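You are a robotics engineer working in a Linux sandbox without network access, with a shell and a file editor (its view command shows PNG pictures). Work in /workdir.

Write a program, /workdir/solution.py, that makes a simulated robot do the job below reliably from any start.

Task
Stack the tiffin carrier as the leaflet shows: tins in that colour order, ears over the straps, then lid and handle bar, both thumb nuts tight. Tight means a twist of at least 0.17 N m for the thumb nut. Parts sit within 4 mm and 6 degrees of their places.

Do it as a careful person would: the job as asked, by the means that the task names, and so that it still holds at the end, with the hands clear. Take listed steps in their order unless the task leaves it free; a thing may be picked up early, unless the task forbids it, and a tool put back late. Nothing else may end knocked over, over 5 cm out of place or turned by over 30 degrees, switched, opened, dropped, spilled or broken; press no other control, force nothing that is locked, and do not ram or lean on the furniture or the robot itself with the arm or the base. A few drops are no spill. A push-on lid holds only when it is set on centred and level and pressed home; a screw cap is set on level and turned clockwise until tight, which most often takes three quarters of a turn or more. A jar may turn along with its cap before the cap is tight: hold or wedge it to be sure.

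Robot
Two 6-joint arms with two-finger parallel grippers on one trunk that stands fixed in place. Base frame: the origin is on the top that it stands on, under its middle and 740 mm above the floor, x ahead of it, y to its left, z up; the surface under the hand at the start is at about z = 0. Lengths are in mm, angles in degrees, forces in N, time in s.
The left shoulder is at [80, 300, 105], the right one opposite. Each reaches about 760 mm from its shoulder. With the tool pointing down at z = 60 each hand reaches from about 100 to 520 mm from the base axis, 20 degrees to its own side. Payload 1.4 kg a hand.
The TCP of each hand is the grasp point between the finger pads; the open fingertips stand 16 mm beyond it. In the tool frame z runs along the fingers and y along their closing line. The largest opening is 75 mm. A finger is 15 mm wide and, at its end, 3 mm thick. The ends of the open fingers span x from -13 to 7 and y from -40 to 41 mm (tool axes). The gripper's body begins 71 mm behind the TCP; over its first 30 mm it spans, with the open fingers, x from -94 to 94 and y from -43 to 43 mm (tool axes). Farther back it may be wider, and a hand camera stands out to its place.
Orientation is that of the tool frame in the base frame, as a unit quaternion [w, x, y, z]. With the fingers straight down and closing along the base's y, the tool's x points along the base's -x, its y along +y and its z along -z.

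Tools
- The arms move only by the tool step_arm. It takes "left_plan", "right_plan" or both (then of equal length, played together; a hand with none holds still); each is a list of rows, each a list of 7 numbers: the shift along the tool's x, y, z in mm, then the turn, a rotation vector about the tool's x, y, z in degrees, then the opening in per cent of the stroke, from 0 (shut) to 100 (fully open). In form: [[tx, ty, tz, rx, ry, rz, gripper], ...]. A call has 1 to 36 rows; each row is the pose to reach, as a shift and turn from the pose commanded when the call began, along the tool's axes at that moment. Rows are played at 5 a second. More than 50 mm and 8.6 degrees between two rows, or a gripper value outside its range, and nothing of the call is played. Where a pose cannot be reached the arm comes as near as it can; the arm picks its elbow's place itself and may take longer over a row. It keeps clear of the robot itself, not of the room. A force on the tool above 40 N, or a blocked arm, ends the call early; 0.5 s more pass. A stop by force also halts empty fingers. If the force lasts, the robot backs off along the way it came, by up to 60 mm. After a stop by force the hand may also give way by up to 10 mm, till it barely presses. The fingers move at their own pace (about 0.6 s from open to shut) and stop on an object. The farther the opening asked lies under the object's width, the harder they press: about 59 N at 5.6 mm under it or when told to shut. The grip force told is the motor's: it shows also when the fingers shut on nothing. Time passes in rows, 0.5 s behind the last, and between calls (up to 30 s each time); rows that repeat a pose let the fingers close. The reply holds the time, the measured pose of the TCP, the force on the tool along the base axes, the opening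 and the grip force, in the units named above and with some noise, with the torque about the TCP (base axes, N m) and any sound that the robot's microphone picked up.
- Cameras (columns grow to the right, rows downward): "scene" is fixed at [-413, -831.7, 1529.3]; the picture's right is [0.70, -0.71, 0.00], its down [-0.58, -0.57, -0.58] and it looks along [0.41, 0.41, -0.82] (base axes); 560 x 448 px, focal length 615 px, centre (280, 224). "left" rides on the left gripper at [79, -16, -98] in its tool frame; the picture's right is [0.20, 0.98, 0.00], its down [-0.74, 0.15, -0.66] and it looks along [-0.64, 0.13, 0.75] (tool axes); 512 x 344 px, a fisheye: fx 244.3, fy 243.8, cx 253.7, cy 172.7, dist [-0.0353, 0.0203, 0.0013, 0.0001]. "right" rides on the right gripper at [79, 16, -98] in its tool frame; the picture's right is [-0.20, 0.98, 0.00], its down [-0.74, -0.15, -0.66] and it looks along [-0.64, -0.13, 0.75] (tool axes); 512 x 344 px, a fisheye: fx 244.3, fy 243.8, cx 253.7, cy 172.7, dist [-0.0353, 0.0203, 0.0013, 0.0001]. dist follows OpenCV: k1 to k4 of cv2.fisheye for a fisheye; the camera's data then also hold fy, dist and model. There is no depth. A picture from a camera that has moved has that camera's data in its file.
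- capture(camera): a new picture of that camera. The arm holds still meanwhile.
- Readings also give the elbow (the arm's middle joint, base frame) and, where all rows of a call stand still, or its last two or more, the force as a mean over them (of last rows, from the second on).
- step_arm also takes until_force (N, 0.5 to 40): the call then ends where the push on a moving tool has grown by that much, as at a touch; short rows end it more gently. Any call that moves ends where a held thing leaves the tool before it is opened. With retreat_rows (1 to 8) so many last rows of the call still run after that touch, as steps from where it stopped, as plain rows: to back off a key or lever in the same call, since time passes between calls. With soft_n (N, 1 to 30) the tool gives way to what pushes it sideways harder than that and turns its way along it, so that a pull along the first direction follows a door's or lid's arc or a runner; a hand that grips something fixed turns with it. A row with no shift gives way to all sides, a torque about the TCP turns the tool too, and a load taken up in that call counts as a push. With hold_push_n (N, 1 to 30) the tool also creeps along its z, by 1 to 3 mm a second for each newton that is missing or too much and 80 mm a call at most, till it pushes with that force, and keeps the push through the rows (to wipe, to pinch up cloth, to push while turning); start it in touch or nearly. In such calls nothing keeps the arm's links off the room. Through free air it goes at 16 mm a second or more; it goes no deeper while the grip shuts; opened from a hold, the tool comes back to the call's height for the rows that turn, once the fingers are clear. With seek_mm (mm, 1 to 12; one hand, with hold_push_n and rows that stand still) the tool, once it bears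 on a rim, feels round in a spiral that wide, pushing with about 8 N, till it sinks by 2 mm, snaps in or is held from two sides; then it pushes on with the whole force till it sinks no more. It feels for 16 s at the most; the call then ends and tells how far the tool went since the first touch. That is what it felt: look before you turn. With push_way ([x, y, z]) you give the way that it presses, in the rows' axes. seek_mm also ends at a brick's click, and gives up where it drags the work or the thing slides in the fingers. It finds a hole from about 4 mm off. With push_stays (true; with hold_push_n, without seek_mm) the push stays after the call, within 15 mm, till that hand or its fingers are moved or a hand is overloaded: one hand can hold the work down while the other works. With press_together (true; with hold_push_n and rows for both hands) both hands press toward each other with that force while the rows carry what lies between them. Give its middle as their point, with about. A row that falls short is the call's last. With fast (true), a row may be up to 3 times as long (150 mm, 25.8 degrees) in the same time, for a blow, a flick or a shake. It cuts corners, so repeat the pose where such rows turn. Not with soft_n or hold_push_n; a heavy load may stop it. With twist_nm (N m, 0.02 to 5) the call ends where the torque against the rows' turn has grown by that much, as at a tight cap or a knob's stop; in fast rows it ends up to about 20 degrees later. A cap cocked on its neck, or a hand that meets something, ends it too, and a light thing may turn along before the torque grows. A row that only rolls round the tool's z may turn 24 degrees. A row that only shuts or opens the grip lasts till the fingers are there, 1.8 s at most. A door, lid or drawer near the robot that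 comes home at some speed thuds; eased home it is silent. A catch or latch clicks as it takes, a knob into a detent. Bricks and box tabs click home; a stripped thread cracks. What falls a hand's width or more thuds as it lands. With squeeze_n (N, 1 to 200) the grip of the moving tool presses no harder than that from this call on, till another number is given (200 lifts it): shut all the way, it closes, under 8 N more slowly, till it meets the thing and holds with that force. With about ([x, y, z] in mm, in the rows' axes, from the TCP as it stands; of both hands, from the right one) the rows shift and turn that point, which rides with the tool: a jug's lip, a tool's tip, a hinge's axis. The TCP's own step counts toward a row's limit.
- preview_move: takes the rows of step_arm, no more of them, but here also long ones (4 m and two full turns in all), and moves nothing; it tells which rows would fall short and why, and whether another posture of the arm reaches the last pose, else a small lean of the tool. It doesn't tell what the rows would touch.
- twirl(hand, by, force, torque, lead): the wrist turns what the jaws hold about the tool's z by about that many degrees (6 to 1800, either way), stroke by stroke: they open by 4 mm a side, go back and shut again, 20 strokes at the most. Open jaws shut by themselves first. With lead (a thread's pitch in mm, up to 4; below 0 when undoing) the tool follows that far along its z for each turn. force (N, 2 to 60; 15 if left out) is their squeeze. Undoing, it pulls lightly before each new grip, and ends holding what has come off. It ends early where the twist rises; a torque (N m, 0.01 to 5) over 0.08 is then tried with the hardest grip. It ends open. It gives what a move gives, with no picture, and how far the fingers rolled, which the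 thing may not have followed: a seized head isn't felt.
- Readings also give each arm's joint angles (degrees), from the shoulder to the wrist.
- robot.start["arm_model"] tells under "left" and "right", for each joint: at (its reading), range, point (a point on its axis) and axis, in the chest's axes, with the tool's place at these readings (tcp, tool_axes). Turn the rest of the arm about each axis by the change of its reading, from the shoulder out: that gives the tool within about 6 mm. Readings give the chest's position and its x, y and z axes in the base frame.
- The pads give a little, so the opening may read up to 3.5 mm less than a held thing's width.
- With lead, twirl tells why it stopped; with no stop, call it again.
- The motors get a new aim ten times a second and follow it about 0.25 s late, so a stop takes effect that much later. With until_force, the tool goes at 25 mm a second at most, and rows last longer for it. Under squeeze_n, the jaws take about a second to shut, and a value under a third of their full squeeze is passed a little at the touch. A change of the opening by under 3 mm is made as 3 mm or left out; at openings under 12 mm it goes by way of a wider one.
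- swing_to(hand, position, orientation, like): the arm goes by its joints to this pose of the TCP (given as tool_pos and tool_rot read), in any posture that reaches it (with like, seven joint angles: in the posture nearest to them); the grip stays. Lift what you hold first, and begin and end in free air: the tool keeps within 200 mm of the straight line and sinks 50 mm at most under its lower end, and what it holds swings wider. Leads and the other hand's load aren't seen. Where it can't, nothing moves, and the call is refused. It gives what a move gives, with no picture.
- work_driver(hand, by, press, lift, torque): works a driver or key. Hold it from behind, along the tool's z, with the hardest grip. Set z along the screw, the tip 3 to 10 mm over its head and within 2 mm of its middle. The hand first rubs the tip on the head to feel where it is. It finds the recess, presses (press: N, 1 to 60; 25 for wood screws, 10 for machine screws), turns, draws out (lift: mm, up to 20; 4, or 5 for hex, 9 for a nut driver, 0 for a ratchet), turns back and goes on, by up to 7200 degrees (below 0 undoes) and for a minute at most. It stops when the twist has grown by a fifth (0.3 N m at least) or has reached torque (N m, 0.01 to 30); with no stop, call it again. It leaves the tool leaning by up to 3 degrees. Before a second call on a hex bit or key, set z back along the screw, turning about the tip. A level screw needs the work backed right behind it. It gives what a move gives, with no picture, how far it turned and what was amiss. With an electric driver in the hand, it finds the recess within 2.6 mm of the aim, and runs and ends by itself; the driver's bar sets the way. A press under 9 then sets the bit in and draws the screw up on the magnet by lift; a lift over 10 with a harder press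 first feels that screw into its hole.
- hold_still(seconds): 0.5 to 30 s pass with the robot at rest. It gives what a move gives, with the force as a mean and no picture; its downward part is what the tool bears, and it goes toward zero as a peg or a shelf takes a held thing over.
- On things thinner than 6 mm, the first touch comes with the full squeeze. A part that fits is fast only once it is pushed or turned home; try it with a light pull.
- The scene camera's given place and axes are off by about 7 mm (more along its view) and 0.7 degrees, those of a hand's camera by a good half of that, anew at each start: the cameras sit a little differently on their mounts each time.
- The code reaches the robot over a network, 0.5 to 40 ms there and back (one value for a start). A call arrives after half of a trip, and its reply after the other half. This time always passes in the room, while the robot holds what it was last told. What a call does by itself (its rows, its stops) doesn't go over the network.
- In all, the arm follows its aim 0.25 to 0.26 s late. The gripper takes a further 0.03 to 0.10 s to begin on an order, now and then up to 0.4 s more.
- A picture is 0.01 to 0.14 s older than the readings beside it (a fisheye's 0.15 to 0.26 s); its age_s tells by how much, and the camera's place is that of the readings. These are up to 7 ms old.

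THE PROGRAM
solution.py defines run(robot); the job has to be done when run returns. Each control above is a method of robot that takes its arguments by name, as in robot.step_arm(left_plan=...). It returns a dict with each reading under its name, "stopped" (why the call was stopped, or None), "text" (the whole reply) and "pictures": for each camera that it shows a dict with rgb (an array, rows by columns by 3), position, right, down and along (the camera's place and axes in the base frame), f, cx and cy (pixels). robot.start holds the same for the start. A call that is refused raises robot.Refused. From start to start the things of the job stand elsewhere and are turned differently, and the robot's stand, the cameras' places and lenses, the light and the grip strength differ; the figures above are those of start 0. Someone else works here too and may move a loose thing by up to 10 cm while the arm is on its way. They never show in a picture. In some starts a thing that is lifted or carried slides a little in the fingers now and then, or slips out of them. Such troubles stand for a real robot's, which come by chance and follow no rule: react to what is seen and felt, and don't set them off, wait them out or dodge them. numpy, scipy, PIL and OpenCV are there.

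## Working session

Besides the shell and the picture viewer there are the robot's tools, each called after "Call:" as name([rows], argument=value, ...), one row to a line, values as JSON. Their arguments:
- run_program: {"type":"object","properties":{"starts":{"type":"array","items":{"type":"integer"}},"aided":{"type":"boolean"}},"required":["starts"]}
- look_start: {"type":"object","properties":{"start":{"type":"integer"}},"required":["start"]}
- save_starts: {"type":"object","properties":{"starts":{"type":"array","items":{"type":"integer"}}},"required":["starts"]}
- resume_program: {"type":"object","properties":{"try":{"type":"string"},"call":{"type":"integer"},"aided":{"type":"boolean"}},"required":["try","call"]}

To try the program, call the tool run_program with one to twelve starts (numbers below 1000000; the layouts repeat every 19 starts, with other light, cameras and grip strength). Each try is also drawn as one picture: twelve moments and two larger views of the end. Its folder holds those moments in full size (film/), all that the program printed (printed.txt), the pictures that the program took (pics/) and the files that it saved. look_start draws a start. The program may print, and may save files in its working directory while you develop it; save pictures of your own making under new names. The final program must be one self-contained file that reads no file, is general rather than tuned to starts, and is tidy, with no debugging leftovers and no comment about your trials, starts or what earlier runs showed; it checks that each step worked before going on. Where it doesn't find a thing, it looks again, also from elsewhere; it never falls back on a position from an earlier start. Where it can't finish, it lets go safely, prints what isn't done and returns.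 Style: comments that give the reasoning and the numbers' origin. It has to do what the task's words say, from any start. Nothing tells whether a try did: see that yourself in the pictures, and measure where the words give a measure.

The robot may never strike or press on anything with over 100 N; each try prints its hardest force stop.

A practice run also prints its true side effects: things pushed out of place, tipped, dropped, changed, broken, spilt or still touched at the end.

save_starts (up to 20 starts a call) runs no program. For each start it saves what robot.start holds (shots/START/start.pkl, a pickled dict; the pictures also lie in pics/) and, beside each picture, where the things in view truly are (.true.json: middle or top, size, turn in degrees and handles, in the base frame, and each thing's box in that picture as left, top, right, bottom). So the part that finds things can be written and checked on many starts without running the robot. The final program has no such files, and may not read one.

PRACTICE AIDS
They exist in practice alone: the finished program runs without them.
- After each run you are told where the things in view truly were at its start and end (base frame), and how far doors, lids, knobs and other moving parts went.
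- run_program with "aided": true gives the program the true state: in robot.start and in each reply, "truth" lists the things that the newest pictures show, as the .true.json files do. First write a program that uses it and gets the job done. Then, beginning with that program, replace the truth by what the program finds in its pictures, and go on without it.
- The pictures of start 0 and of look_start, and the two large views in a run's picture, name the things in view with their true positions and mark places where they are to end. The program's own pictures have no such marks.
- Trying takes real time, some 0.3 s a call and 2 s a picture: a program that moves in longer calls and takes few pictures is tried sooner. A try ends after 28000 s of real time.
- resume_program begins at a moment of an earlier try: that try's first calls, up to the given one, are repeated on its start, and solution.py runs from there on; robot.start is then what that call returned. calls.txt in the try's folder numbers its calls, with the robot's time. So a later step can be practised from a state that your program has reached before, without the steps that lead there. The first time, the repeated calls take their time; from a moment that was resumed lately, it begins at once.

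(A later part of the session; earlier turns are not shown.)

View /workdir/dev/ov0.png

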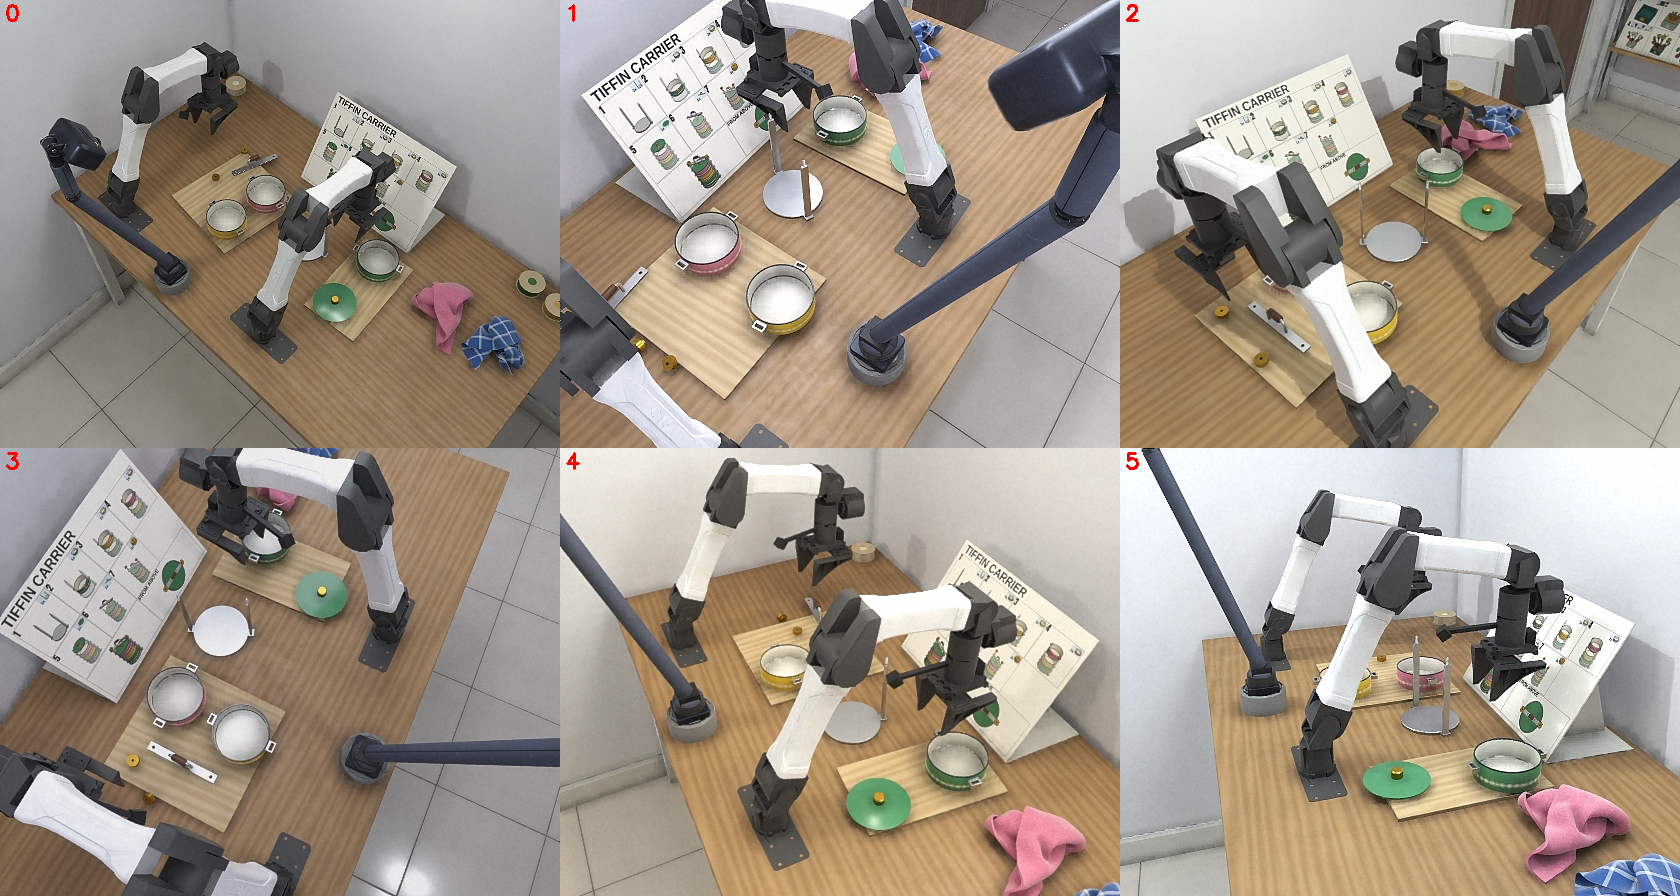

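View /workdir/dev/ov6.png

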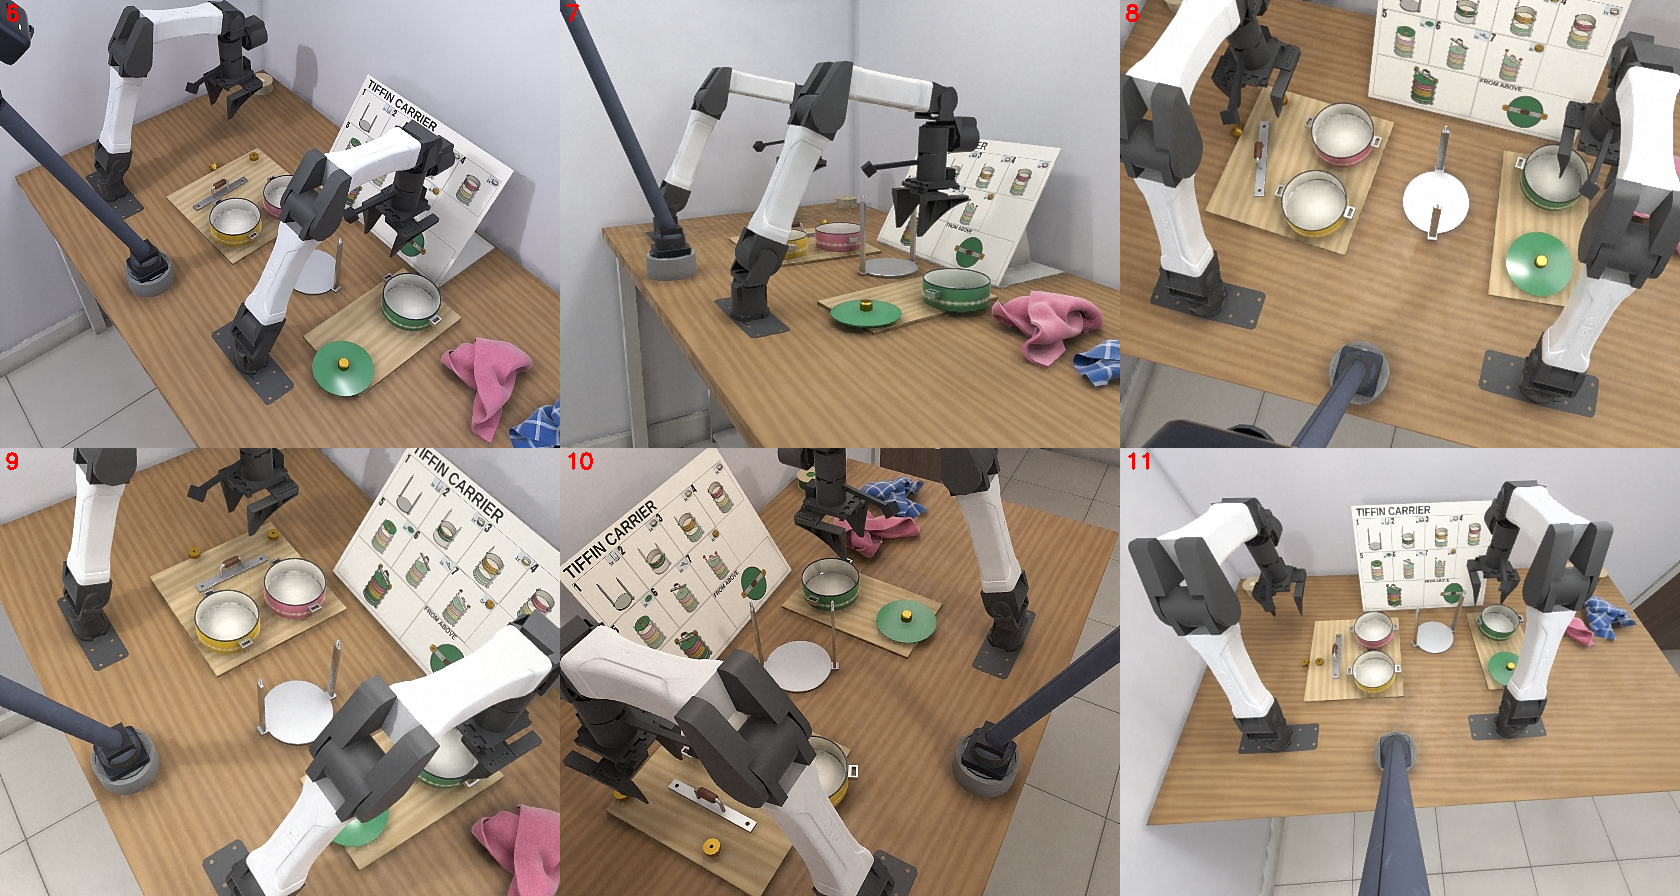

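View /workdir/dev/ov12.png

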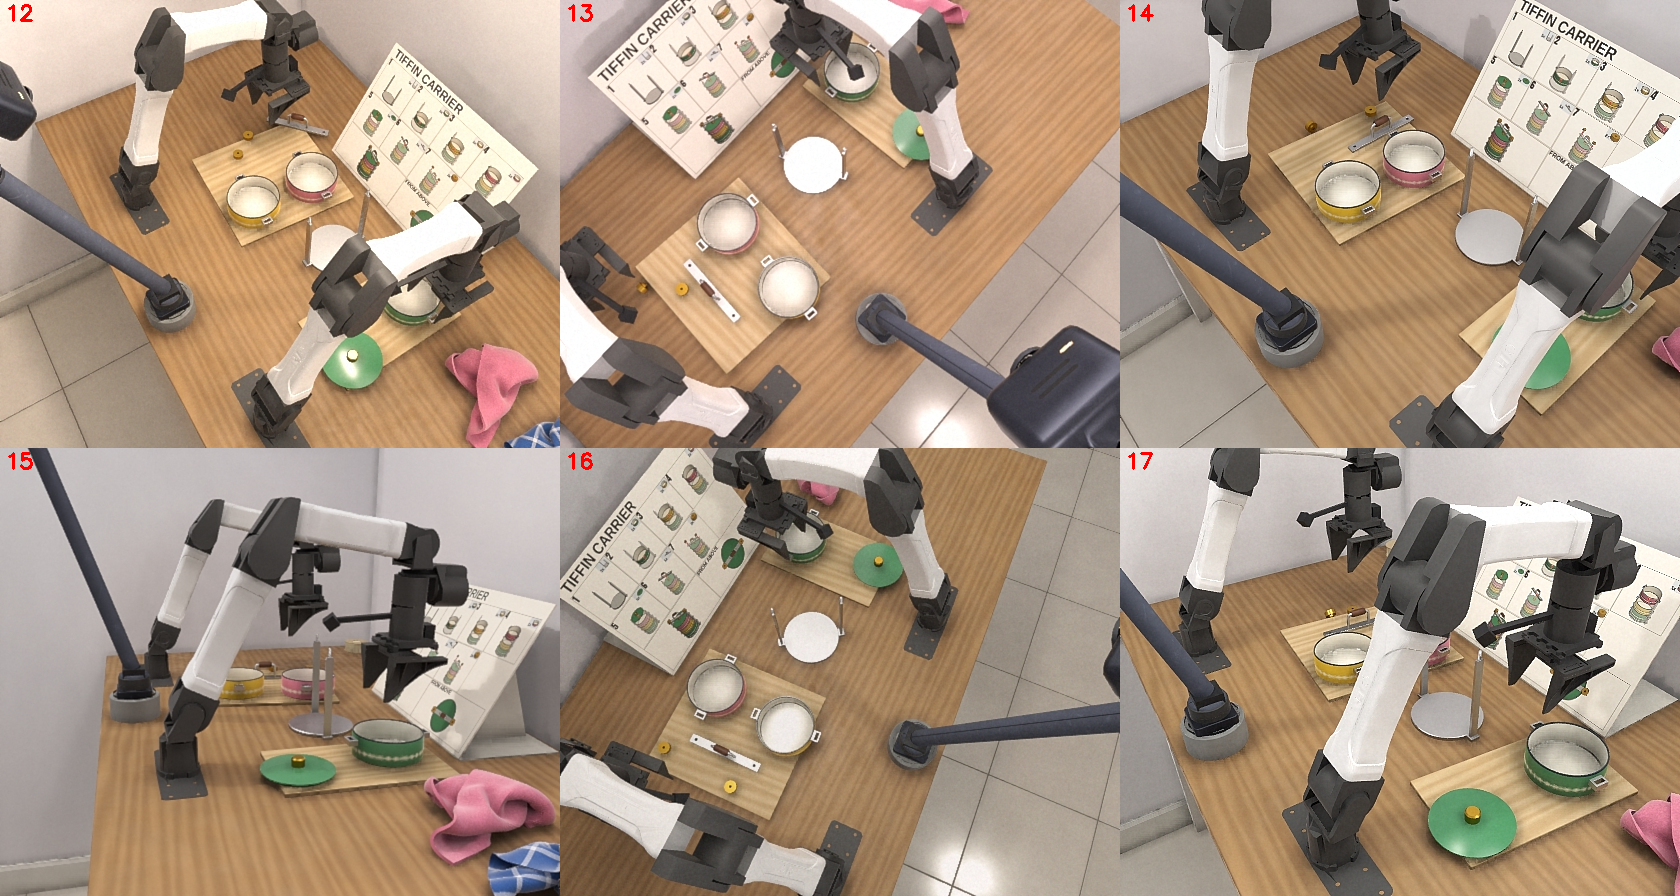

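Call:
look_start(start=1)

```text
clock: 0.0
left_tool_pos: [399.9, 294.8, 111.6]
left_tool_rot: [-0.001, -0.002, 1.0, -0.005]
left_contact_force: [-0.3, 0.3, 0.2]
left_torque: [-0.01, -0.01, -0.01]
left_gripper_width: 75.0
left_finger_force: 0.1
left_joint angles: [0.5, 25.1, 0.0, 76.9, 78.1, 89.4, 0.7]
left_elbow: [191.9, 298.7, 343.9]
right_tool_pos: [397.7, -295.1, 121.4]
right_tool_rot: [-0.011, 0.003, 1.0, 0.004]
right_contact_force: [-0.4, 0.7, -0.7]
right_torque: [-0.01, 0.03, -0.03]
right_gripper_width: 75.0
right_finger_force: 0.0
right_joint angles: [0.5, 26.0, 0.0, 73.6, 81.7, 89.5, 0.8]
right_elbow: [195.9, -298.9, 341.9]
chest position: [0.0, 0.1, 104.9]
chest axes: [[1.0, 0.0, 0.0], [0.0, 1.0, 0.0], [0.0, 0.0, 1.0]]
pictures: runs/002_start1/pics/000_scene.png, runs/002_start1/pics/000_right.png, runs/002_start1/pics/000_left.png
```

View /workdir/runs/002_start1/pics/000_scene.png

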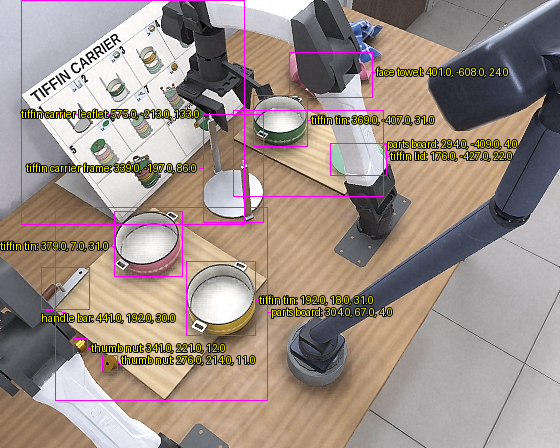

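```bash
cd /workdir && cat > dev/ov2.py <<'E'
import pickle,json,numpy as np,cv2
for s in range(19):
    out=[]
    for c in ['scene','left','right']:
        for t in json.load(open(f'shots/{s}/pics/000_{c}.true.json'))['things']:
            if t['name'] in('thumb nut','handle bar','tiffin lid','tiffin tin') and (t.get('tilt') or t['foot_top_z'][0]!=8):
                k=(t['name'],t['centre'],t['yaw'],t['tilt'],t['foot_top_z'])
                if k not in out: out.append(k)
    print(s,out)
ims=[]
for s in [1,3,4,7,8,11,13,14,17]:
    d=pickle.load(open(f'shots/{s}/start.pkl','rb'))
    im=d['pictures']['left']['rgb'][...,::-1].copy()
    cv2.putText(im,str(s),(5,20),0,0.7,(0,0,255),2)
    ims.append(im)
cv2.imwrite('dev/a.png',np.vstack([np.hstack(ims[i:i+3]) for i in (0,3,6)]))
d=pickle.load(open(f'shots/9/start.pkl','rb'))
im=d['pictures']['scene']['rgb'][...,::-1]
cv2.imwrite('dev/b.png',cv2.resize(im[0:240,320:560],None,fx=4,fy=4,interpolation=cv2.INTER_CUBIC))
E
python3 dev/ov2.py
```

```text
0 []
1 [('thumb nut', [276.0, 214.0, 11.0], 4.0, 43, [-4.0, 26.0]), ('thumb nut', [341.0, 221.0, 12.0], -6.0, 90, [-5.0, 28.0])]
2 []
3 [('thumb nut', [364.0, 258.0, 11.0], -27.0, 49, [-6.0, 28.0])]
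4 [('thumb nut', [317.0, 275.0, 12.0], -174.0, 90, [-5.0, 28.0])]
5 [('handle bar', [257.0, 216.0, 29.0], -87.0, 5, [0.0, 57.0])]
6 [('thumb nut', [308.0, 214.0, 11.0], -64.0, 49, [-6.0, 28.0])]
7 [('thumb nut', [468.0, 201.0, 11.0], -140.0, 54, [-6.0, 28.0]), ('thumb nut', [489.0, 115.0, 10.0], -88.0, 40, [-6.0, 25.0])]
8 [('thumb nut', [387.0, 359.0, 10.0], 24.0, 43, [-6.0, 27.0])]
9 []
10 []
11 [('thumb nut', [283.0, 259.0, 9.0], -89.0, 15, [-1.0, 19.0])]
12 []
13 [('thumb nut', [398.0, 274.0, 12.0], 180.0, 90, [-5.0, 28.0])]
14 [('thumb nut', [309.0, 376.0, 12.0], -2.0, 90, [-5.0, 28.0])]
15 []
16 []
17 [('thumb nut', [344.0, 264.0, 11.0], -18.0, 50, [-6.0, 28.0])]
18 [('thumb nut', [259.0, 268.0, 11.0], -165.0, 49, [-6.0, 28.0])]
```

View /workdir/dev/a.png

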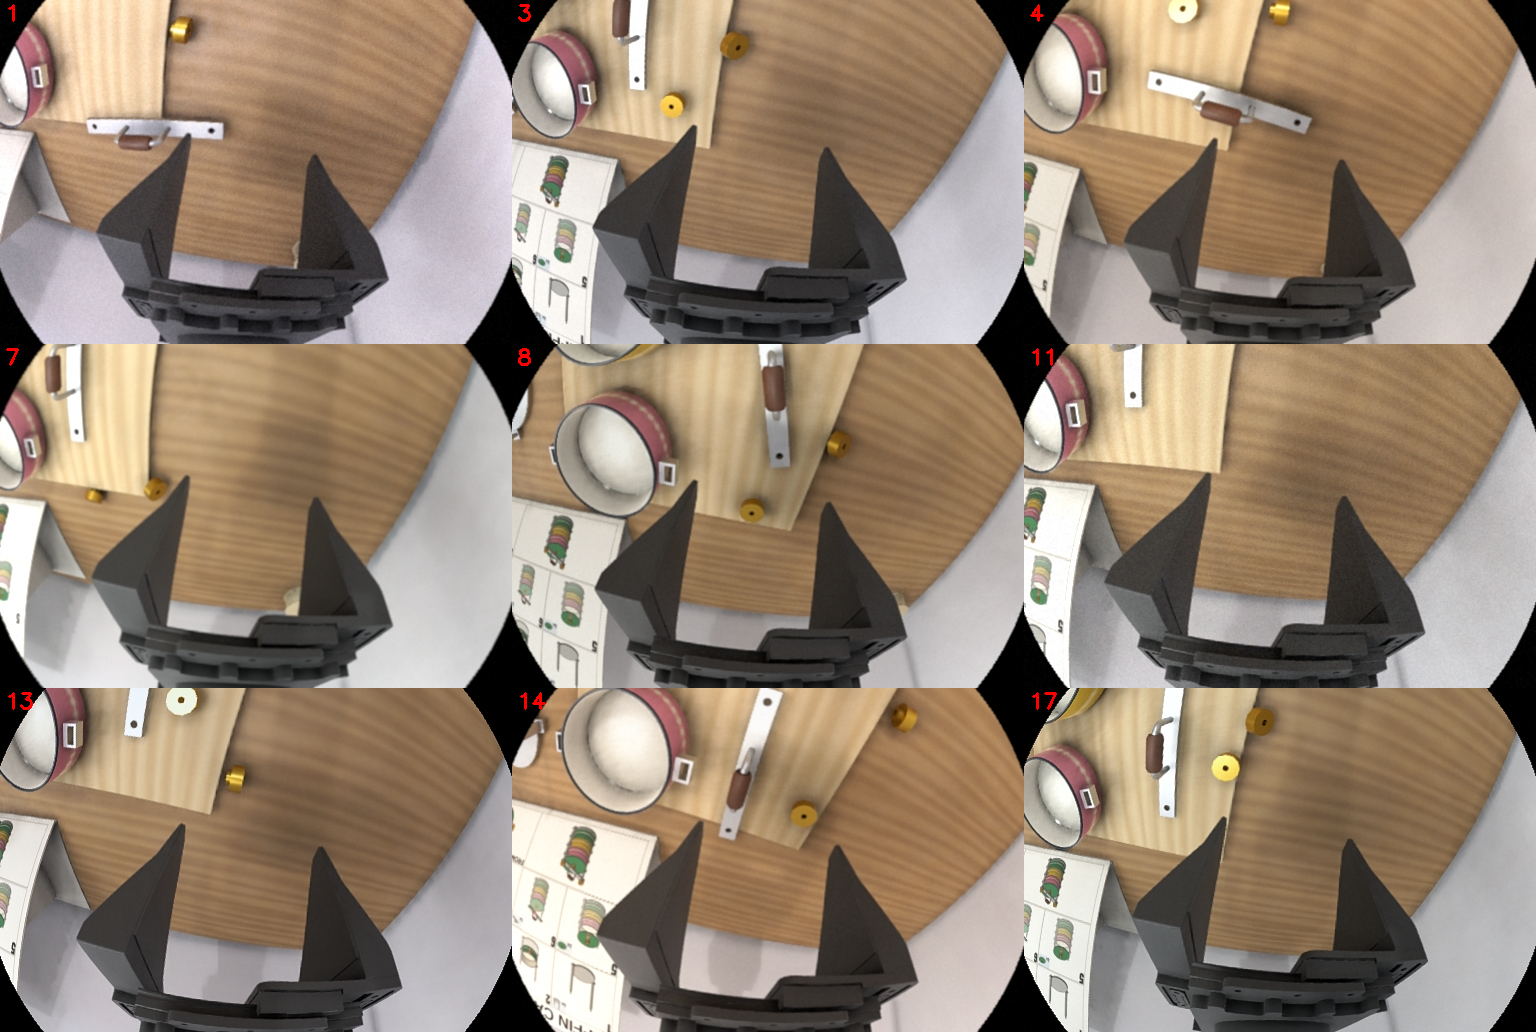

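View /workdir/dev/b.png

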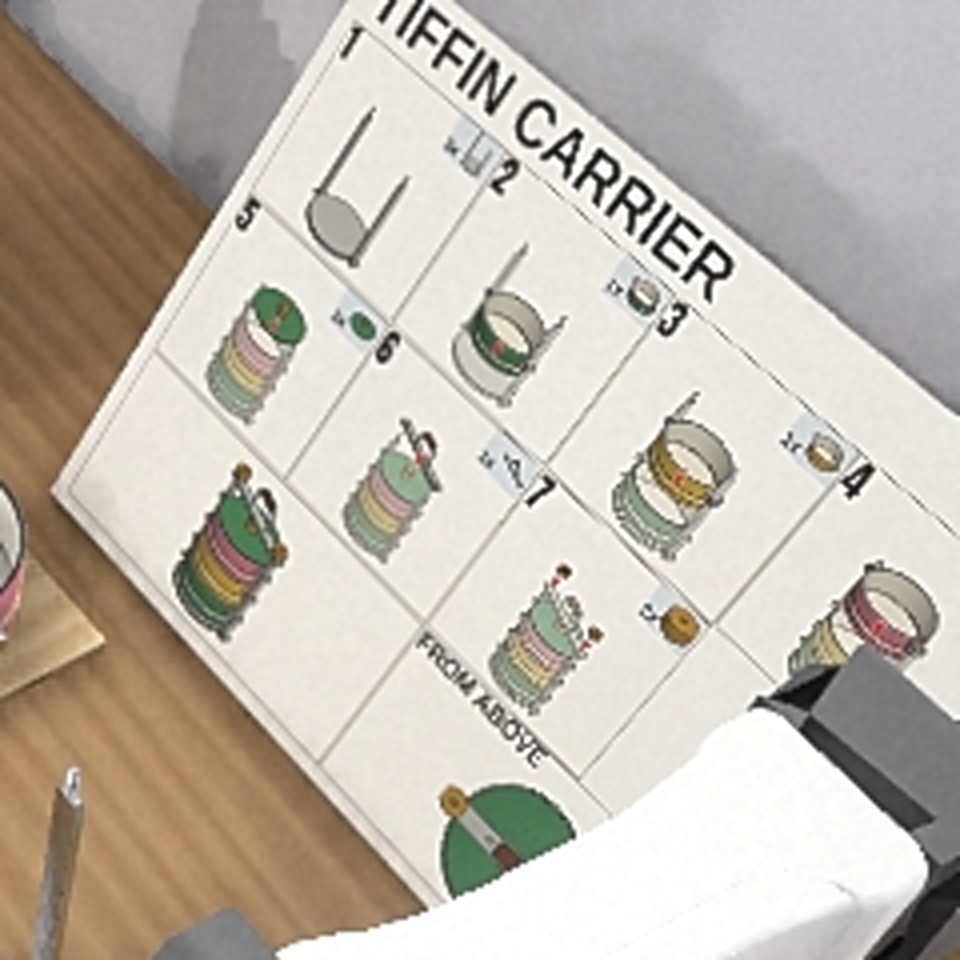

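```bash
cd /workdir && mkdir -p src && cat > src/a_core.py <<'E'
import numpy as np
import cv2
from scipy.spatial.transform import Rotation
from scipy.optimize import least_squares
from scipy import ndimage

UP = np.array([0.0, 0.0, 1.0])


def unit(v):
    v = np.asarray(v, float)
    return v / np.maximum(np.linalg.norm(v, axis=-1, keepdims=True), 1e-12)


def rot(vec_deg):
    """Rotation matrix of a rotation vector in degrees."""
    return cv2.Rodrigues(np.radians(np.asarray(vec_deg, float)))[0]


def rotvec(R):
    return np.degrees(Rotation.from_matrix(R).as_rotvec())


def pose(R=None, p=(0, 0, 0)):
    T = np.eye(4)
    if R is not None:
        T[:3, :3] = R
    T[:3, 3] = p
    return T


def inv(T):
    return pose(T[:3, :3].T, -T[:3, :3].T @ T[:3, 3])


def apply(T, pts):
    return np.asarray(pts, float) @ T[:3, :3].T + T[:3, 3]


def wrap(a, period=360.0):
    return (a + period / 2) % period - period / 2


def heading(v):
    return float(np.degrees(np.arctan2(v[1], v[0])))


def flat(angle):
    a = np.radians(angle)
    return np.array([np.cos(a), np.sin(a), 0.0])


def tool_axes(yaw, lean=0.0, side=0.0):
    """Fingers down, the camera looking along `yaw`; `lean` swings the fingertips that way."""
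    return rot([0, 0, yaw]) @ rot([side, 0, 0]) @ rot([0, -lean, 0]) @ np.diag([-1.0, 1.0, -1.0])


def read_pose(reply, hand):
    w, x, y, z = reply[hand + "_tool_rot"]
    return pose(Rotation.from_quat([x, y, z, w]).as_matrix(), reply[hand + "_tool_pos"])


class Chain:
    """The arm's six moving joints, from robot.start["arm_model"]."""
    MOVING = [0, 1, 3, 4, 5, 6]

    def __init__(self, start, hand):
        m = start["arm_model"][hand]
        chest = pose(np.array(start["chest axes"]).T, start["chest position"])
        self.at = np.array(m["at"])[self.MOVING]
        self.range = np.array(m["range"])[self.MOVING]
        self.point = apply(chest, np.array(m["point"])[self.MOVING])
        self.axis = unit(np.array(m["axis"])[self.MOVING] @ chest[:3, :3].T)
        axes = Rotation.from_matrix(np.array(m["tool_axes"]).T).as_matrix()
        self.tool = chest @ pose(axes, m["tcp"])
        self.base = self.point[0] * [1, 1, 0]

    def forward(self, q, jacobian=False):
        T, axes, points = np.eye(4), [], []
        for a, p, d in zip(self.axis, self.point, np.asarray(q) - self.at):
            axes.append(T[:3, :3] @ a)
            points.append(T[:3, :3] @ p + T[:3, 3])
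            R = rot(a * d)
            T = T @ pose(R, p - R @ p)
        T = T @ self.tool
        if not jacobian:
            return T
        axes = np.array(axes)
        return T, np.vstack([np.radians(np.cross(axes, T[:3, 3] - np.array(points))).T, axes.T])

    def solve(self, T, q0=None):
        """Joint angles for a tool pose, ignoring the joints' ranges; None if there are none."""
        q = np.array(self.at if q0 is None else q0, float)
        weight = np.array([1, 1, 1, 4, 4, 4.0])
        for _ in range(60):
            now, J = self.forward(q, True)
            err = np.r_[T[:3, 3] - now[:3, 3], rotvec(T[:3, :3] @ now[:3, :3].T)] * weight
            if np.abs(err).max() < 0.01:
                return q
            J = J * weight[:, None]
            step = np.linalg.solve(J.T @ J + 0.01 * np.eye(6), J.T @ err)
            q += step * min(1.0, 25.0 / np.abs(step).max())
        return None

    def margin(self, q):
        if q is None:
            return -999.0
        return float(min((q - self.range[:, 0]).min(), (self.range[:, 1] - q).min()))
E
cat > dev/reach.py <<'E'
import pickle
exec(open('src/a_core.py').read())
d=pickle.load(open('shots/0/start.pkl','rb'))
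C=Chain(d,'right')
print(C.forward(C.at))
for z in [15,60,120,160,190,220,250]:
    row=[]
    for r in [150,200,250,300,350,400,450,500,550,600,650,700]:
        ok=[]
        for lean in range(-30,95,3):
            q=C.solve(pose(tool_axes(0,lean),C.base+[r,0,z]))
            if C.margin(q)>2: ok.append(lean)
        row.append(f'{r}:{min(ok)}..{max(ok)}' if ok else f'{r}:-')
    print(z,' '.join(row))
# consistency of models between starts
for s in range(1,8):
    e=pickle.load(open(f'shots/{s}/start.pkl','rb'))
    C2=Chain(e,'right')
    q=np.array([40,50,40,30,60,70.])
    print(np.round(C2.forward(q)[:3,3]-C.forward(q)[:3,3],2),e['chest position'],C2.base)
E
python3 dev/reach.py
```

```text
[[-9.99905308e-01  2.16712723e-03 -1.35896137e-02  3.99100000e+02]
 [ 2.03316130e-03  9.99949282e-01  9.86404390e-03 -2.94500000e+02]
 [ 1.36103011e-02  9.83547998e-03 -9.99859002e-01  1.22500000e+02]
 [ 0.00000000e+00  0.00000000e+00  0.00000000e+00  1.00000000e+00]]
15 150:-30..48 200:-30..51 250:-30..57 300:-27..63 350:-18..78 400:-9..81 450:-3..84 500:9..87 550:21..93 600:33..93 650:42..93 700:57..93
60 150:-30..51 200:-30..66 250:-27..66 300:-18..72 350:-12..84 400:-6..87 450:3..90 500:12..93 550:24..93 600:36..93 650:45..93 700:60..93
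120 150:-15..60 200:-15..72 250:-12..81 300:-6..84 350:-3..93 400:3..93 450:12..93 500:21..93 550:30..93 600:42..93 650:51..93 700:63..93
160 150:0..66 200:-3..78 250:0..90 300:0..93 350:6..93 400:9..93 450:18..93 500:24..93 550:36..93 600:45..93 650:57..93 700:66..93
190 150:12..72 200:6..81 250:6..93 300:9..93 350:12..93 400:15..93 450:21..93 500:30..93 550:39..93 600:48..93 650:60..93 700:72..93
220 150:21..78 200:15..87 250:15..93 300:15..93 350:18..93 400:21..93 450:27..93 500:33..93 550:42..93 600:54..93 650:63..93 700:75..93
250 150:30..81 200:24..93 250:21..93 300:21..93 350:24..93 400:27..93 450:30..93 500:39..93 550:48..93 600:57..93 650:66..93 700:78..93
[ 0.12  0.09 -0.18] [0.0, 0.1, 104.9] [  60.  -299.9    0. ]
[ 0.16 -0.02 -0.11] [0.0, 0.0, 105.1] [  60. -300.    0.]
[ 0.21  0.01 -0.03] [0.1, -0.0, 105.0] [  60.1 -300.     0. ]
[ 0.1  -0.01  0.13] [-0.1, -0.1, 105.1] [  59.9 -300.1    0. ]
[0.01 0.1  0.04] [-0.1, -0.0, 105.1] [  59.9 -300.     0. ]
[ 0.02  0.05 -0.1 ] [-0.1, -0.0, 104.9] [  59.9 -300.     0. ]
[ 0.03  0.01 -0.03] [-0.1, 0.0, 105.0] [  59.9 -300.     0. ]
```

```bash
cd /workdir && cat > dev/x_common.py <<'E'

import pickle, time
LOG = []
class Dev:
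    def __init__(self, robot):
        self.robot = robot
        self.last = robot.start
        self.ch = {h: Chain(robot.start, h) for h in ("left", "right")}
        self.cmd = {h: read_pose(robot.start, h) for h in ("left", "right")}
        LOG.append(("start", {}, dict(robot.start), dict(self.cmd)))
    def call(self, name, **kw):
        t = time.time()
        r = getattr(self.robot, name)(**kw)
        LOG.append((name, kw, dict(r), dict(self.cmd)))
        if "left_tool_pos" in r: self.last = r
        self.dt = time.time() - t
        return r
    def q(self, h):
        return self.ch[h].solve(read_pose(self.last, h), np.array(self.last[h + "_joint angles"])[Chain.MOVING])
    def play(self, h, Ts, grip, **kw):
        rows = []
        for T in Ts:
            D = inv(self.cmd[h]) @ T
            rows.append([*map(float, D[:3, 3]), *map(float, rotvec(D[:3, :3])), grip])
        self.cmd[h] = Ts[-1]
        return self.call("step_arm", **{h + "_plan": rows}, **kw)
    def go(self, h, T, grip=100, step=40, **kw):
        c = self.ch[h]
        q0 = c.solve(self.cmd[h], self.q(h)); q1 = c.solve(T, q0)
        if c.margin(q1) < 0:
            print("unreachable", q1); return
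        for n in range(1, 37):
            Ts = [c.forward(q0 + (q1 - q0) * i / n) for i in range(n + 1)]
            if all(np.linalg.norm((inv(a) @ b)[:3, 3]) < step and np.linalg.norm(rotvec((inv(a) @ b)[:3, :3])) < 8 for a, b in zip(Ts, Ts[1:])): break
        r = self.play(h, Ts[1:], grip, **kw)
        print(h, n, "t=%.1f dt=%.1f" % (r["clock"], self.dt), r["stopped"], "dq", np.round(self.q(h) - q1, 2), "dp", np.round(read_pose(r, h)[:3, 3] - T[:3, 3], 1), "F", r[h + "_contact_force"], r[h + "_torque"], list(r["pictures"]))
        return r
    def save(self):
        pickle.dump(LOG, open("log.pkl", "wb"))
E
cat > dev/x1.py <<'E'

def run(robot):
    import os
    print(os.getcwd())
    D = Dev(robot)
    try:
        T = pose(tool_axes(0, 25), [330, -330, 220])
        x, y, z, w = Rotation.from_matrix(T[:3, :3]).as_quat()
        r = D.call("swing_to", hand="right", position=list(map(float,T[:3, 3])), orientation=[w, x, y, z])
        print(r["text"], D.dt)
        D.cmd["right"] = T
        r = D.call("capture", camera="right"); print(r["text"], D.dt, r.keys()); print(r.get("truth"))
        for p, yaw, lean in [([300, -330, 230], 40, 22), ([240, -250, 210], 25, 15), ([280, -230, 190], 20, 10), ([310, -262, 185], 8, 8), ([240, -215, 120], 15, -10), ([240, -215, 60], 15, 20), ([240, -250, 210], 25, 15), ([380,-250,290],5,38), ([380, -400, 130], -20, 0), ([400, -440, 90], -20, -5), ([200, -380, 100], -10, -15), ([200, -380, 70], -10, 20), ([330,-380,220],0,25)]:
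            r = D.go("right", pose(tool_axes(yaw, lean), p))
            D.call("capture", camera="right")
        print(r["text"])
        T = pose(tool_axes(-20, 5), [330, 250, 150])
        x, y, z, w = Rotation.from_matrix(T[:3, :3]).as_quat()
        r = D.call("swing_to", hand="left", position=list(map(float,T[:3, 3])), orientation=[w, x, y, z])
        D.cmd["left"] = T
        for p, yaw, lean in [([300, 190, 80], -20, -15), ([310, 185, 50], -20, 0), ([300, 190, 45], -20, 45), ([330, 190, 120], -20, 10), ([440, 170, 100], -70, 0), ([390, 60, 100], -40, 0), ([350, 100, 100], -40, 40),([330, 190, 150], -20, 10)]:
            r = D.go("left", pose(tool_axes(yaw, lean), p))
            D.call("capture", camera="left")
        D.call("capture", camera="scene")
    finally:
        D.save()
E
cat src/a_core.py dev/x_common.py dev/x1.py > solution.py
```

```text
(no output)
```

Call:
run_program(starts=[0], aided=true)

```text
start 0: the program ran to its end; ended at 33 s after 46 calls; force stops 0; side effects: none; picture: runs/003_start0/film.png
truly, at the start (base frame, mm): tiffin carrier frame middle [351.0, -191.0, 86.0], turned -84.0 degrees; tiffin tin middle [432.0, -391.0, 31.0], turned 103.0 degrees; tiffin tin middle [236.0, 26.0, 31.0], turned -97.0 degrees; tiffin tin middle [385.0, 7.0, 31.0], turned -97.0 degrees; tiffin lid middle [256.0, -385.0, 22.0], turned 64.0 degrees; handle bar middle [456.0, 129.0, 30.0], turned 162.0 degrees; thumb nut middle [330.0, 177.0, 15.0], turned 58.0 degrees; thumb nut middle [472.0, 192.0, 15.0], turned -29.0 degrees; parts board middle [344.0, -402.0, 4.0], turned -87.0 degrees; tiffin carrier leaflet middle [622.0, -220.0, 133.0], turned -90.0 degrees; parts board middle [318.0, 76.0, 4.0], turned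 -97.0 degrees; ribbon spool middle [667.0, 435.0, 15.0], turned 90.0 degrees; face towel middle [451.0, -608.0, 24.0], its own corners [[440.0, -542.0, 18.0], [481.0, -619.0, 3.0], [481.0, -547.0, 22.0], [351.0, -703.0, 4.0]], 24% lying open
truly, at the end (base frame, mm): tiffin carrier frame middle [351.0, -191.0, 86.0], turned -84.0 degrees; tiffin tin middle [432.0, -391.0, 31.0], turned 103.0 degrees; tiffin tin middle [236.0, 26.0, 31.0], turned -97.0 degrees; tiffin tin middle [385.0, 7.0, 31.0], turned -97.0 degrees; tiffin lid middle [256.0, -385.0, 22.0], turned 64.0 degrees; handle bar middle [456.0, 129.0, 30.0], turned 162.0 degrees; thumb nut middle [330.0, 177.0, 15.0], turned 58.0 degrees; thumb nut middle [472.0, 192.0, 15.0], turned -29.0 degrees; parts board middle [318.0, 76.0, 4.0], turned -97.0 degrees; parts board middle [344.0, -402.0, 4.0], turned -87.0 degrees; face towel middle [451.0, -608.0, 24.0], its own corners [[440.0, -542.0, 18.0], [481.0, -619.0, 3.0], [481.0, -547.0, 22.0], [351.0, -703.0, 4.0]], 24% lying open; tiffin carrier leaflet middle [622.0, -220.0, 133.0], turned -90.0 degrees; ribbon spool middle [667.0, 435.0, 15.0], turned 90.0 degrees; gift napkin middle [461.0, -778.0, 18.0], its own corners [[406.0, -854.0, 25.0], [506.0, -819.0, 2.0], [506.0, -820.0, 20.0], [362.0, -774.0, 5.0]], 22% lying open
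1.7, -0.3, -1.4] [0.02, 0.05, 0.09] []
right 6 t=13.4 dt=1.6 None dq [ 0.27 -1.44  1.1  -0.88  0.42  0.3 ] dp [-0.9  0.9  3.2] F [1.2, 0.2, 0.2] [-0.07, 0.0, -0.07] []
right 2 t=14.4 dt=0.8 None dq [ 0.5  -0.96  0.94 -0.86  0.31  0.56] dp [1.1 2.5 1.8] F [-6.5, 3.1, -2.0] [-0.03, -0.09, -0.08] []
right 6 t=16.2 dt=1.4 None dq [ 0.38  1.   -1.44  1.   -0.27  0.55] dp [3.5 1.  2.9] F [2.7, -0.8, 0.6] [0.08, 0.07, -0.08] []
right 5 t=17.7 dt=1.4 None dq [ 2.5   9.57 -7.15  7.02  3.21  2.34] dp [-3.1  1.   8.1] F [2.2, -0.5, 1.5] [0.0, 0.04, -0.03] []
right 6 t=19.5 dt=1.3 None dq [-0.59 11.45 -9.01  6.07  0.85 -0.13] dp [ 17.8 -11.9 -15. ] F [-4.3, 0.2, -2.9] [-0.02, -0.09, -0.02] []
clock: 19.5
left_tool_pos: [398.9, 294.7, 118.8]
left_tool_rot: [-0.003, -0.002, 1.0, -0.005]
left_contact_force: [-0.4, -0.1, 0.3]
left_torque: [0.01, 0.0, 0.04]
left_gripper_width: 74.9
left_finger_force: 0.0
left_joint angles: [0.5, 25.2, 0.0, 75.2, 79.9, 89.4, 0.7]
left_elbow: [192.1, 299.1, 344.1]
right_tool_pos: [347.8, -391.9, 205.0]
right_tool_rot: [0.145, 0.01, 0.989, 0.015]
right_contact_force: [-4.3, 0.2, -2.9]
right_torque: [-0.02, -0.09, -0.02]
right_gripper_width: 74.9
right_finger_force: 0.1
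right_joint angles: [-19.1, 4.3, 0.0, 80.9, 79.5, 83.1, -17.1]
right_elbow: [97.9, -313.2, 367.7]
right joints allow a turn about the tool's z of: [140.0, -100.0]
chest position: [-0.1, -0.1, 105.1]
chest axes: [[1.0, 0.0, 0.0], [0.0, 1.0, 0.0], [0.0, 0.0, 1.0]]
left 3 t=21.6 dt=0.9 None dq [-0.07 -1.25  0.26 -0.79 -0.19 -0.37] dp [ 2.2 -0.9  3.3] F [1.5, 0.0, 2.3] [-0.02, -0.04, -0.04] []
left 2 t=22.6 dt=0.7 None dq [-0.28  0.45 -0.34  0.48 -0.5  -0.21] dp [-0.5  0.3 -0.4] F [5.1, -1.2, 0.7] [-0.02, 0.06, -0.01] []
left 6 t=24.3 dt=1.6 None dq [-0.    0.6  -0.83  1.03 -0.3   0.02] dp [-0.4 -0.8  0.4] F [2.0, -0.1, 1.7] [0.05, 0.06, -0.03] []
left 5 t=25.9 dt=1.3 None dq [ 0.41 -0.42  0.29 -0.22  0.16  0.39] dp [-1.1 -1.6  0.7] F [-3.5, 0.7, -2.5] [0.04, -0.05, 0.07] []
left 7 t=27.9 dt=1.9 None dq [-0.22 -0.76  0.34 -0.48  0.4   0.55] dp [1.3 2.1 3.7] F [-5.8, 2.0, -2.0] [0.01, -0.03, 0.0] []
left 4 t=29.2 dt=1.2 None dq [-0.37  0.32 -1.33 -0.84  0.17 -0.76] dp [ 8.7 -1.7  2.1] F [0.3, -0.4, 0.0] [-0.04, -0.05, -0.06] []
left 6 t=31.0 dt=1.5 None dq [ 0.13  0.92 -0.72  0.67  0.47  0.37] dp [ 0.8 -0.2 -2.2] F [3.0, -2.9, 1.2] [0.06, 0.07, 0.1] []
left 5 t=32.6 dt=1.1 None dq [ 0.14 -0.45  0.65 -0.76 -0.39 -0.78] dp [-0.1 -1.3 -0.7] F [-3.2, 1.1, -2.0] [-0.05, -0.01, -0.06] []
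```

```bash
cd /workdir; ls runs/003_start0 runs/003_start0/pics | head -40; head -60 runs/003_start0/printed.txt | cut -c1-250; head -5 runs/003_start0/calls.txt | cut -c1-200
cat > dev/sheet.py <<'E'
import sys,glob,cv2,numpy as np
def sheet(files,out,cols=3,scale=1,flip=True):
    ims=[]
    for f in files:
        im=cv2.imread(f) if isinstance(f,str) else f
        if isinstance(f,str):
            if 'scene' in f: im=cv2.resize(im,(430,344)); im=np.pad(im,((0,0),(41,41),(0,0)))
            elif flip: im=im[::-1,::-1].copy()
            im=cv2.resize(im,None,fx=scale,fy=scale,interpolation=cv2.INTER_CUBIC if scale>1 else cv2.INTER_AREA)
            cv2.putText(im,f.split('/')[-1][:-4],(3,15),0,0.5,(0,255,255),1)
        ims.append(im)
    while len(ims)%cols: ims.append(np.zeros_like(ims[0]))
    cv2.imwrite(out,np.vstack([np.hstack(ims[i:i+cols]) for i in range(0,len(ims),cols)]))
if __name__=='__main__':
    fs=sorted(glob.glob(sys.argv[1]+'/pics/*.png'))
    a,b=int(sys.argv[2]),int(sys.argv[3])
    print(len(fs))
    sheet(fs[a:b],sys.argv[4],int(sys.argv[5]) if len(sys.argv)>5 else 3,float(sys.argv[6]) if len(sys.argv)>6 else 1)
E
python3 dev/sheet.py runs/003_start0 3 15 dev/a.png;python3 dev/sheet.py runs/003_start0 15 27 dev/b.png
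```

```text
runs/003_start0:
calls.txt
film
film.png
log.pkl
pics
printed.txt
solution.py

runs/003_start0/pics:
000_left.json
000_left.png
000_right.json
000_right.png
000_scene.json
000_scene.png
002_right.json
002_right.png
004_right.json
004_right.png
006_right.json
006_right.png
009_right.json
009_right.png
011_right.json
011_right.png
013_right.json
013_right.png
015_right.json
015_right.png
017_right.json
017_right.png
020_right.json
020_right.png
022_right.json
022_right.png
024_right.json
024_right.png
026_right.json
026_right.png
/workdir/runs/003_start0
clock: 1.2
left_tool_pos: [398.9, 294.5, 118.8]
left_tool_rot: [-0.002, -0.002, 1.0, -0.005]
left_contact_force: [0.0, -0.6, 1.1]
left_torque: [0.01, 0.02, 0.01]
left_gripper_width: 74.9
left_finger_force: 0.1
left_joint angles: [0.5, 25.1, 0.0, 75.2, 79.9, 89.4, 0.7]
left_elbow: [192.1, 299.1, 344.1]
right_tool_pos: [328.5, -329.6, 221.2]
right_tool_rot: [0.214, 0.002, 0.977, -0.003]
right_contact_force: [1.6, -1.1, 2.1]
right_torque: [-0.02, 0.11, 0.0]
right_gripper_width: 74.9
right_finger_force: 0.1
right_joint angles: [-6.7, -9.7, 0.0, 91.9, 73.2, 87.7, -6.0]
right_elbow: [36.2, -297.0, 365.2]
chest position: [-0.1, -0.1, 105.1]
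chest axes: [[1.0, -0.0001, 0.0], [0.0001, 1.0, 0.0], [0.0, 0.0, 1.0]] 1.078418493270874
taken 1.6710612773895264 dict_keys(['stopped', 'text', 'taken', 'truth', 'pictures'])
[{'name': 'tiffin carrier frame', 'centre': [351.0, -191.0, 86.0], 'size': [153.0, 126.0, 173.0], 'yaw': -84.0, 'tilt': 0, 'foot_top_z': [0.0, 173.0]}, {'name': 'tiffin tin', 'centre': [432.0, -391.0, 31.0], 'size': [150.0, 120.0, 45.0], 'yaw': 103.0
right 6 t=2.9 dt=1.5 None dq [ 0.58 -0.65  0.69 -0.74  0.69  0.69] dp [-0.3  0.8 -0.4] F [-2.2, 1.5, -3.6] [-0.05, -0.05, -0.05] []
right 3 t=4.1 dt=1.0 None dq [-0.86  0.71 -1.12  1.06 -0.69 -0.94] dp [ 0.2 -1.5  2.5] F [1.7, -1.4, 2.3] [0.03, 0.07, 0.08] []
right 2 t=5.0 dt=0.9 None dq [-0.58 -0.85  0.76  0.27 -0.34 -0.55] dp [-4.  -3.1 -0.1] F [-2.7, -1.1, -3.0] [0.06, 0.01, 0.05] []
right 2 t=6.0 dt=0.8 None dq [ 0.27 -1.02  1.18 -0.25 -0.38 -0.68] dp [-4.4  1.1 -0.8] F [-1.2, 0.9, -1.8] [0.01, -0.02, 0.01] []
right 3 t=7.2 dt=1.0 None dq [-0.54 -1.48 -1.57 -1.33  4.21  0.68] dp [16.  -8.2  7.6] F [5.7, -2.5, 11.2] [-0.25, -0.79, -0.1] []
right 4 t=8.5 dt=1.2 None dq [-0.46  0.59 -0.17  0.18  0.26 -0.18] dp [ 0.7 -2.4 -1.1] F [2.2, 1.1, 1.2] [-0.06, 0.07, -0.02] []
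right 4 t=9.9 dt=1.1 None dq [ 0.64 -0.15  1.06 -1.19  0.82  0.84] dp [ 1.8  0.9 -3.8] F [-2.3, 1.0, -3.1] [-0.05, -0.1, -0.04] []
right 5 t=11.7 dt=1.3 None dq [ 0.5  -0.81  1.48 -0.06 -0.2  -0.22] dp [-4.9  2.4 -4. ] F [-1.7, -0.3, -1.4] [0.02, 0.05, 0.09] []
right 6 t=13.4 dt=1.6 None dq [ 0.27 -1.44  1.1  -0.88  0.42  0.3 ] dp [-0.9  0.9  3.2] F [1.2, 0.2, 0.2] [-0.07, 0.0, -0.07] []
right 2 t=14.4 dt=0.8 None dq [ 0.5  -0.96  0.94 -0.86  0.31  0.56] dp [1.1 2.5 1.8] F [-6.5, 3.1, -2.0] [-0.03, -0.09, -0.08] []
right 6 t=16.2 dt=1.4 None dq [ 0.38  1.   -1.44  1.   -0.27  0.55] dp [3.5 1.  2.9] F [2.7, -0.8, 0.6] [0.08, 0.07, -0.08] []
right 5 t=17.7 dt=1.4 None dq [ 2.5   9.57 -7.15  7.02  3.21  2.34] dp [-3.1  1.   8.1] F [2.2, -0.5, 1.5] [0.0, 0.04, -0.03] []
right 6 t=19.5 dt=1.3 None dq [-0.59 11.45 -9.01  6.07  0.85 -0.13] dp [ 17.8 -11.9 -15. ] F [-4.3, 0.2, -2.9] [-0.02, -0.09, -0.02] []
clock: 19.5
left_tool_pos: [398.9, 294.7, 118.8]
left_tool_rot: [-0.003, -0.002, 1.0, -0.005]
left_contact_force: [-0.4, -0.1, 0.3]
left_torque: [0.01, 0.0, 0.04]
left_gripper_width: 74.9
left_finger_force: 0.0
left_joint angles: [0.5, 25.2, 0.0, 75.2, 79.9, 89.4, 0.7]
left_elbow: [192.1, 299.1, 344.1]
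right_tool_pos: [347.8, -391.9, 205.0]
right_tool_rot: [0.145, 0.01, 0.989, 0.015]
right_contact_force: [-4.3, 0.2, -2.9]
right_torque: [-0.02, -0.09, -0.02]
right_gripper_width: 74.9
right_finger_force: 0.1
right_joint angles: [-19.1, 4.3, 0.0, 80.9, 79.5, 83.1, -17.1]
right_elbow: [97.9, -313.2, 367.7]
right joints allow a turn about the tool's z of: [140.0, -100.0]
chest position: [-0.1, -0.1, 105.1]
chest axes: [[1.0, 0.0, 0.0], [0.0, 1.0, 0.0], [0.0, 0.0, 1.0]]
left 3 t=21.6 dt=0.9 None dq [-0.07 -1.25  0.26 -0.79 -0.19 -0.37] dp [ 2.2 -0.9  3.3] F [1.5, 0.0, 2.3] [-0.02, -0.04, -0.04] []
left 2 t=22.6 dt=0.7 None dq [-0.28  0.45 -0.34  0.48 -0.5  -0.21] dp [-0.5  0.3 -0.4] F [5.1, -1.2, 0.7] [-0.02, 0.06, -0.01] []
left 6 t=24.3 dt=1.6 None dq [-0.    0.6  -0.83  1.03 -0.3   0.02] dp [-0.4 -0.8  0.4] F [2.0, -0.1, 1.7] [0.05, 0.06, -0.03] []
left 5 t=25.9 dt=1.3 None dq [ 0.41 -0.42  0.29 -0.22  0.16  0.39] dp [-1.1 -1.6  0.7] F [-3.5, 0.7, -2.5] [0.04, -0.05, 0.07] []
left 7 t=27.9 dt=1.9 None dq [-0.22 -0.76  0.34 -0.48  0.4   0.55] dp [1.3 2.1 3.7] F [-5.8, 2.0, -2.0] [0.01, -0.03, 0.0] []
1 1.2 s swing_to
2 1.2 s capture
3 2.9 s step_arm
4 3.0 s capture
5 4.1 s step_arm
26
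26
```

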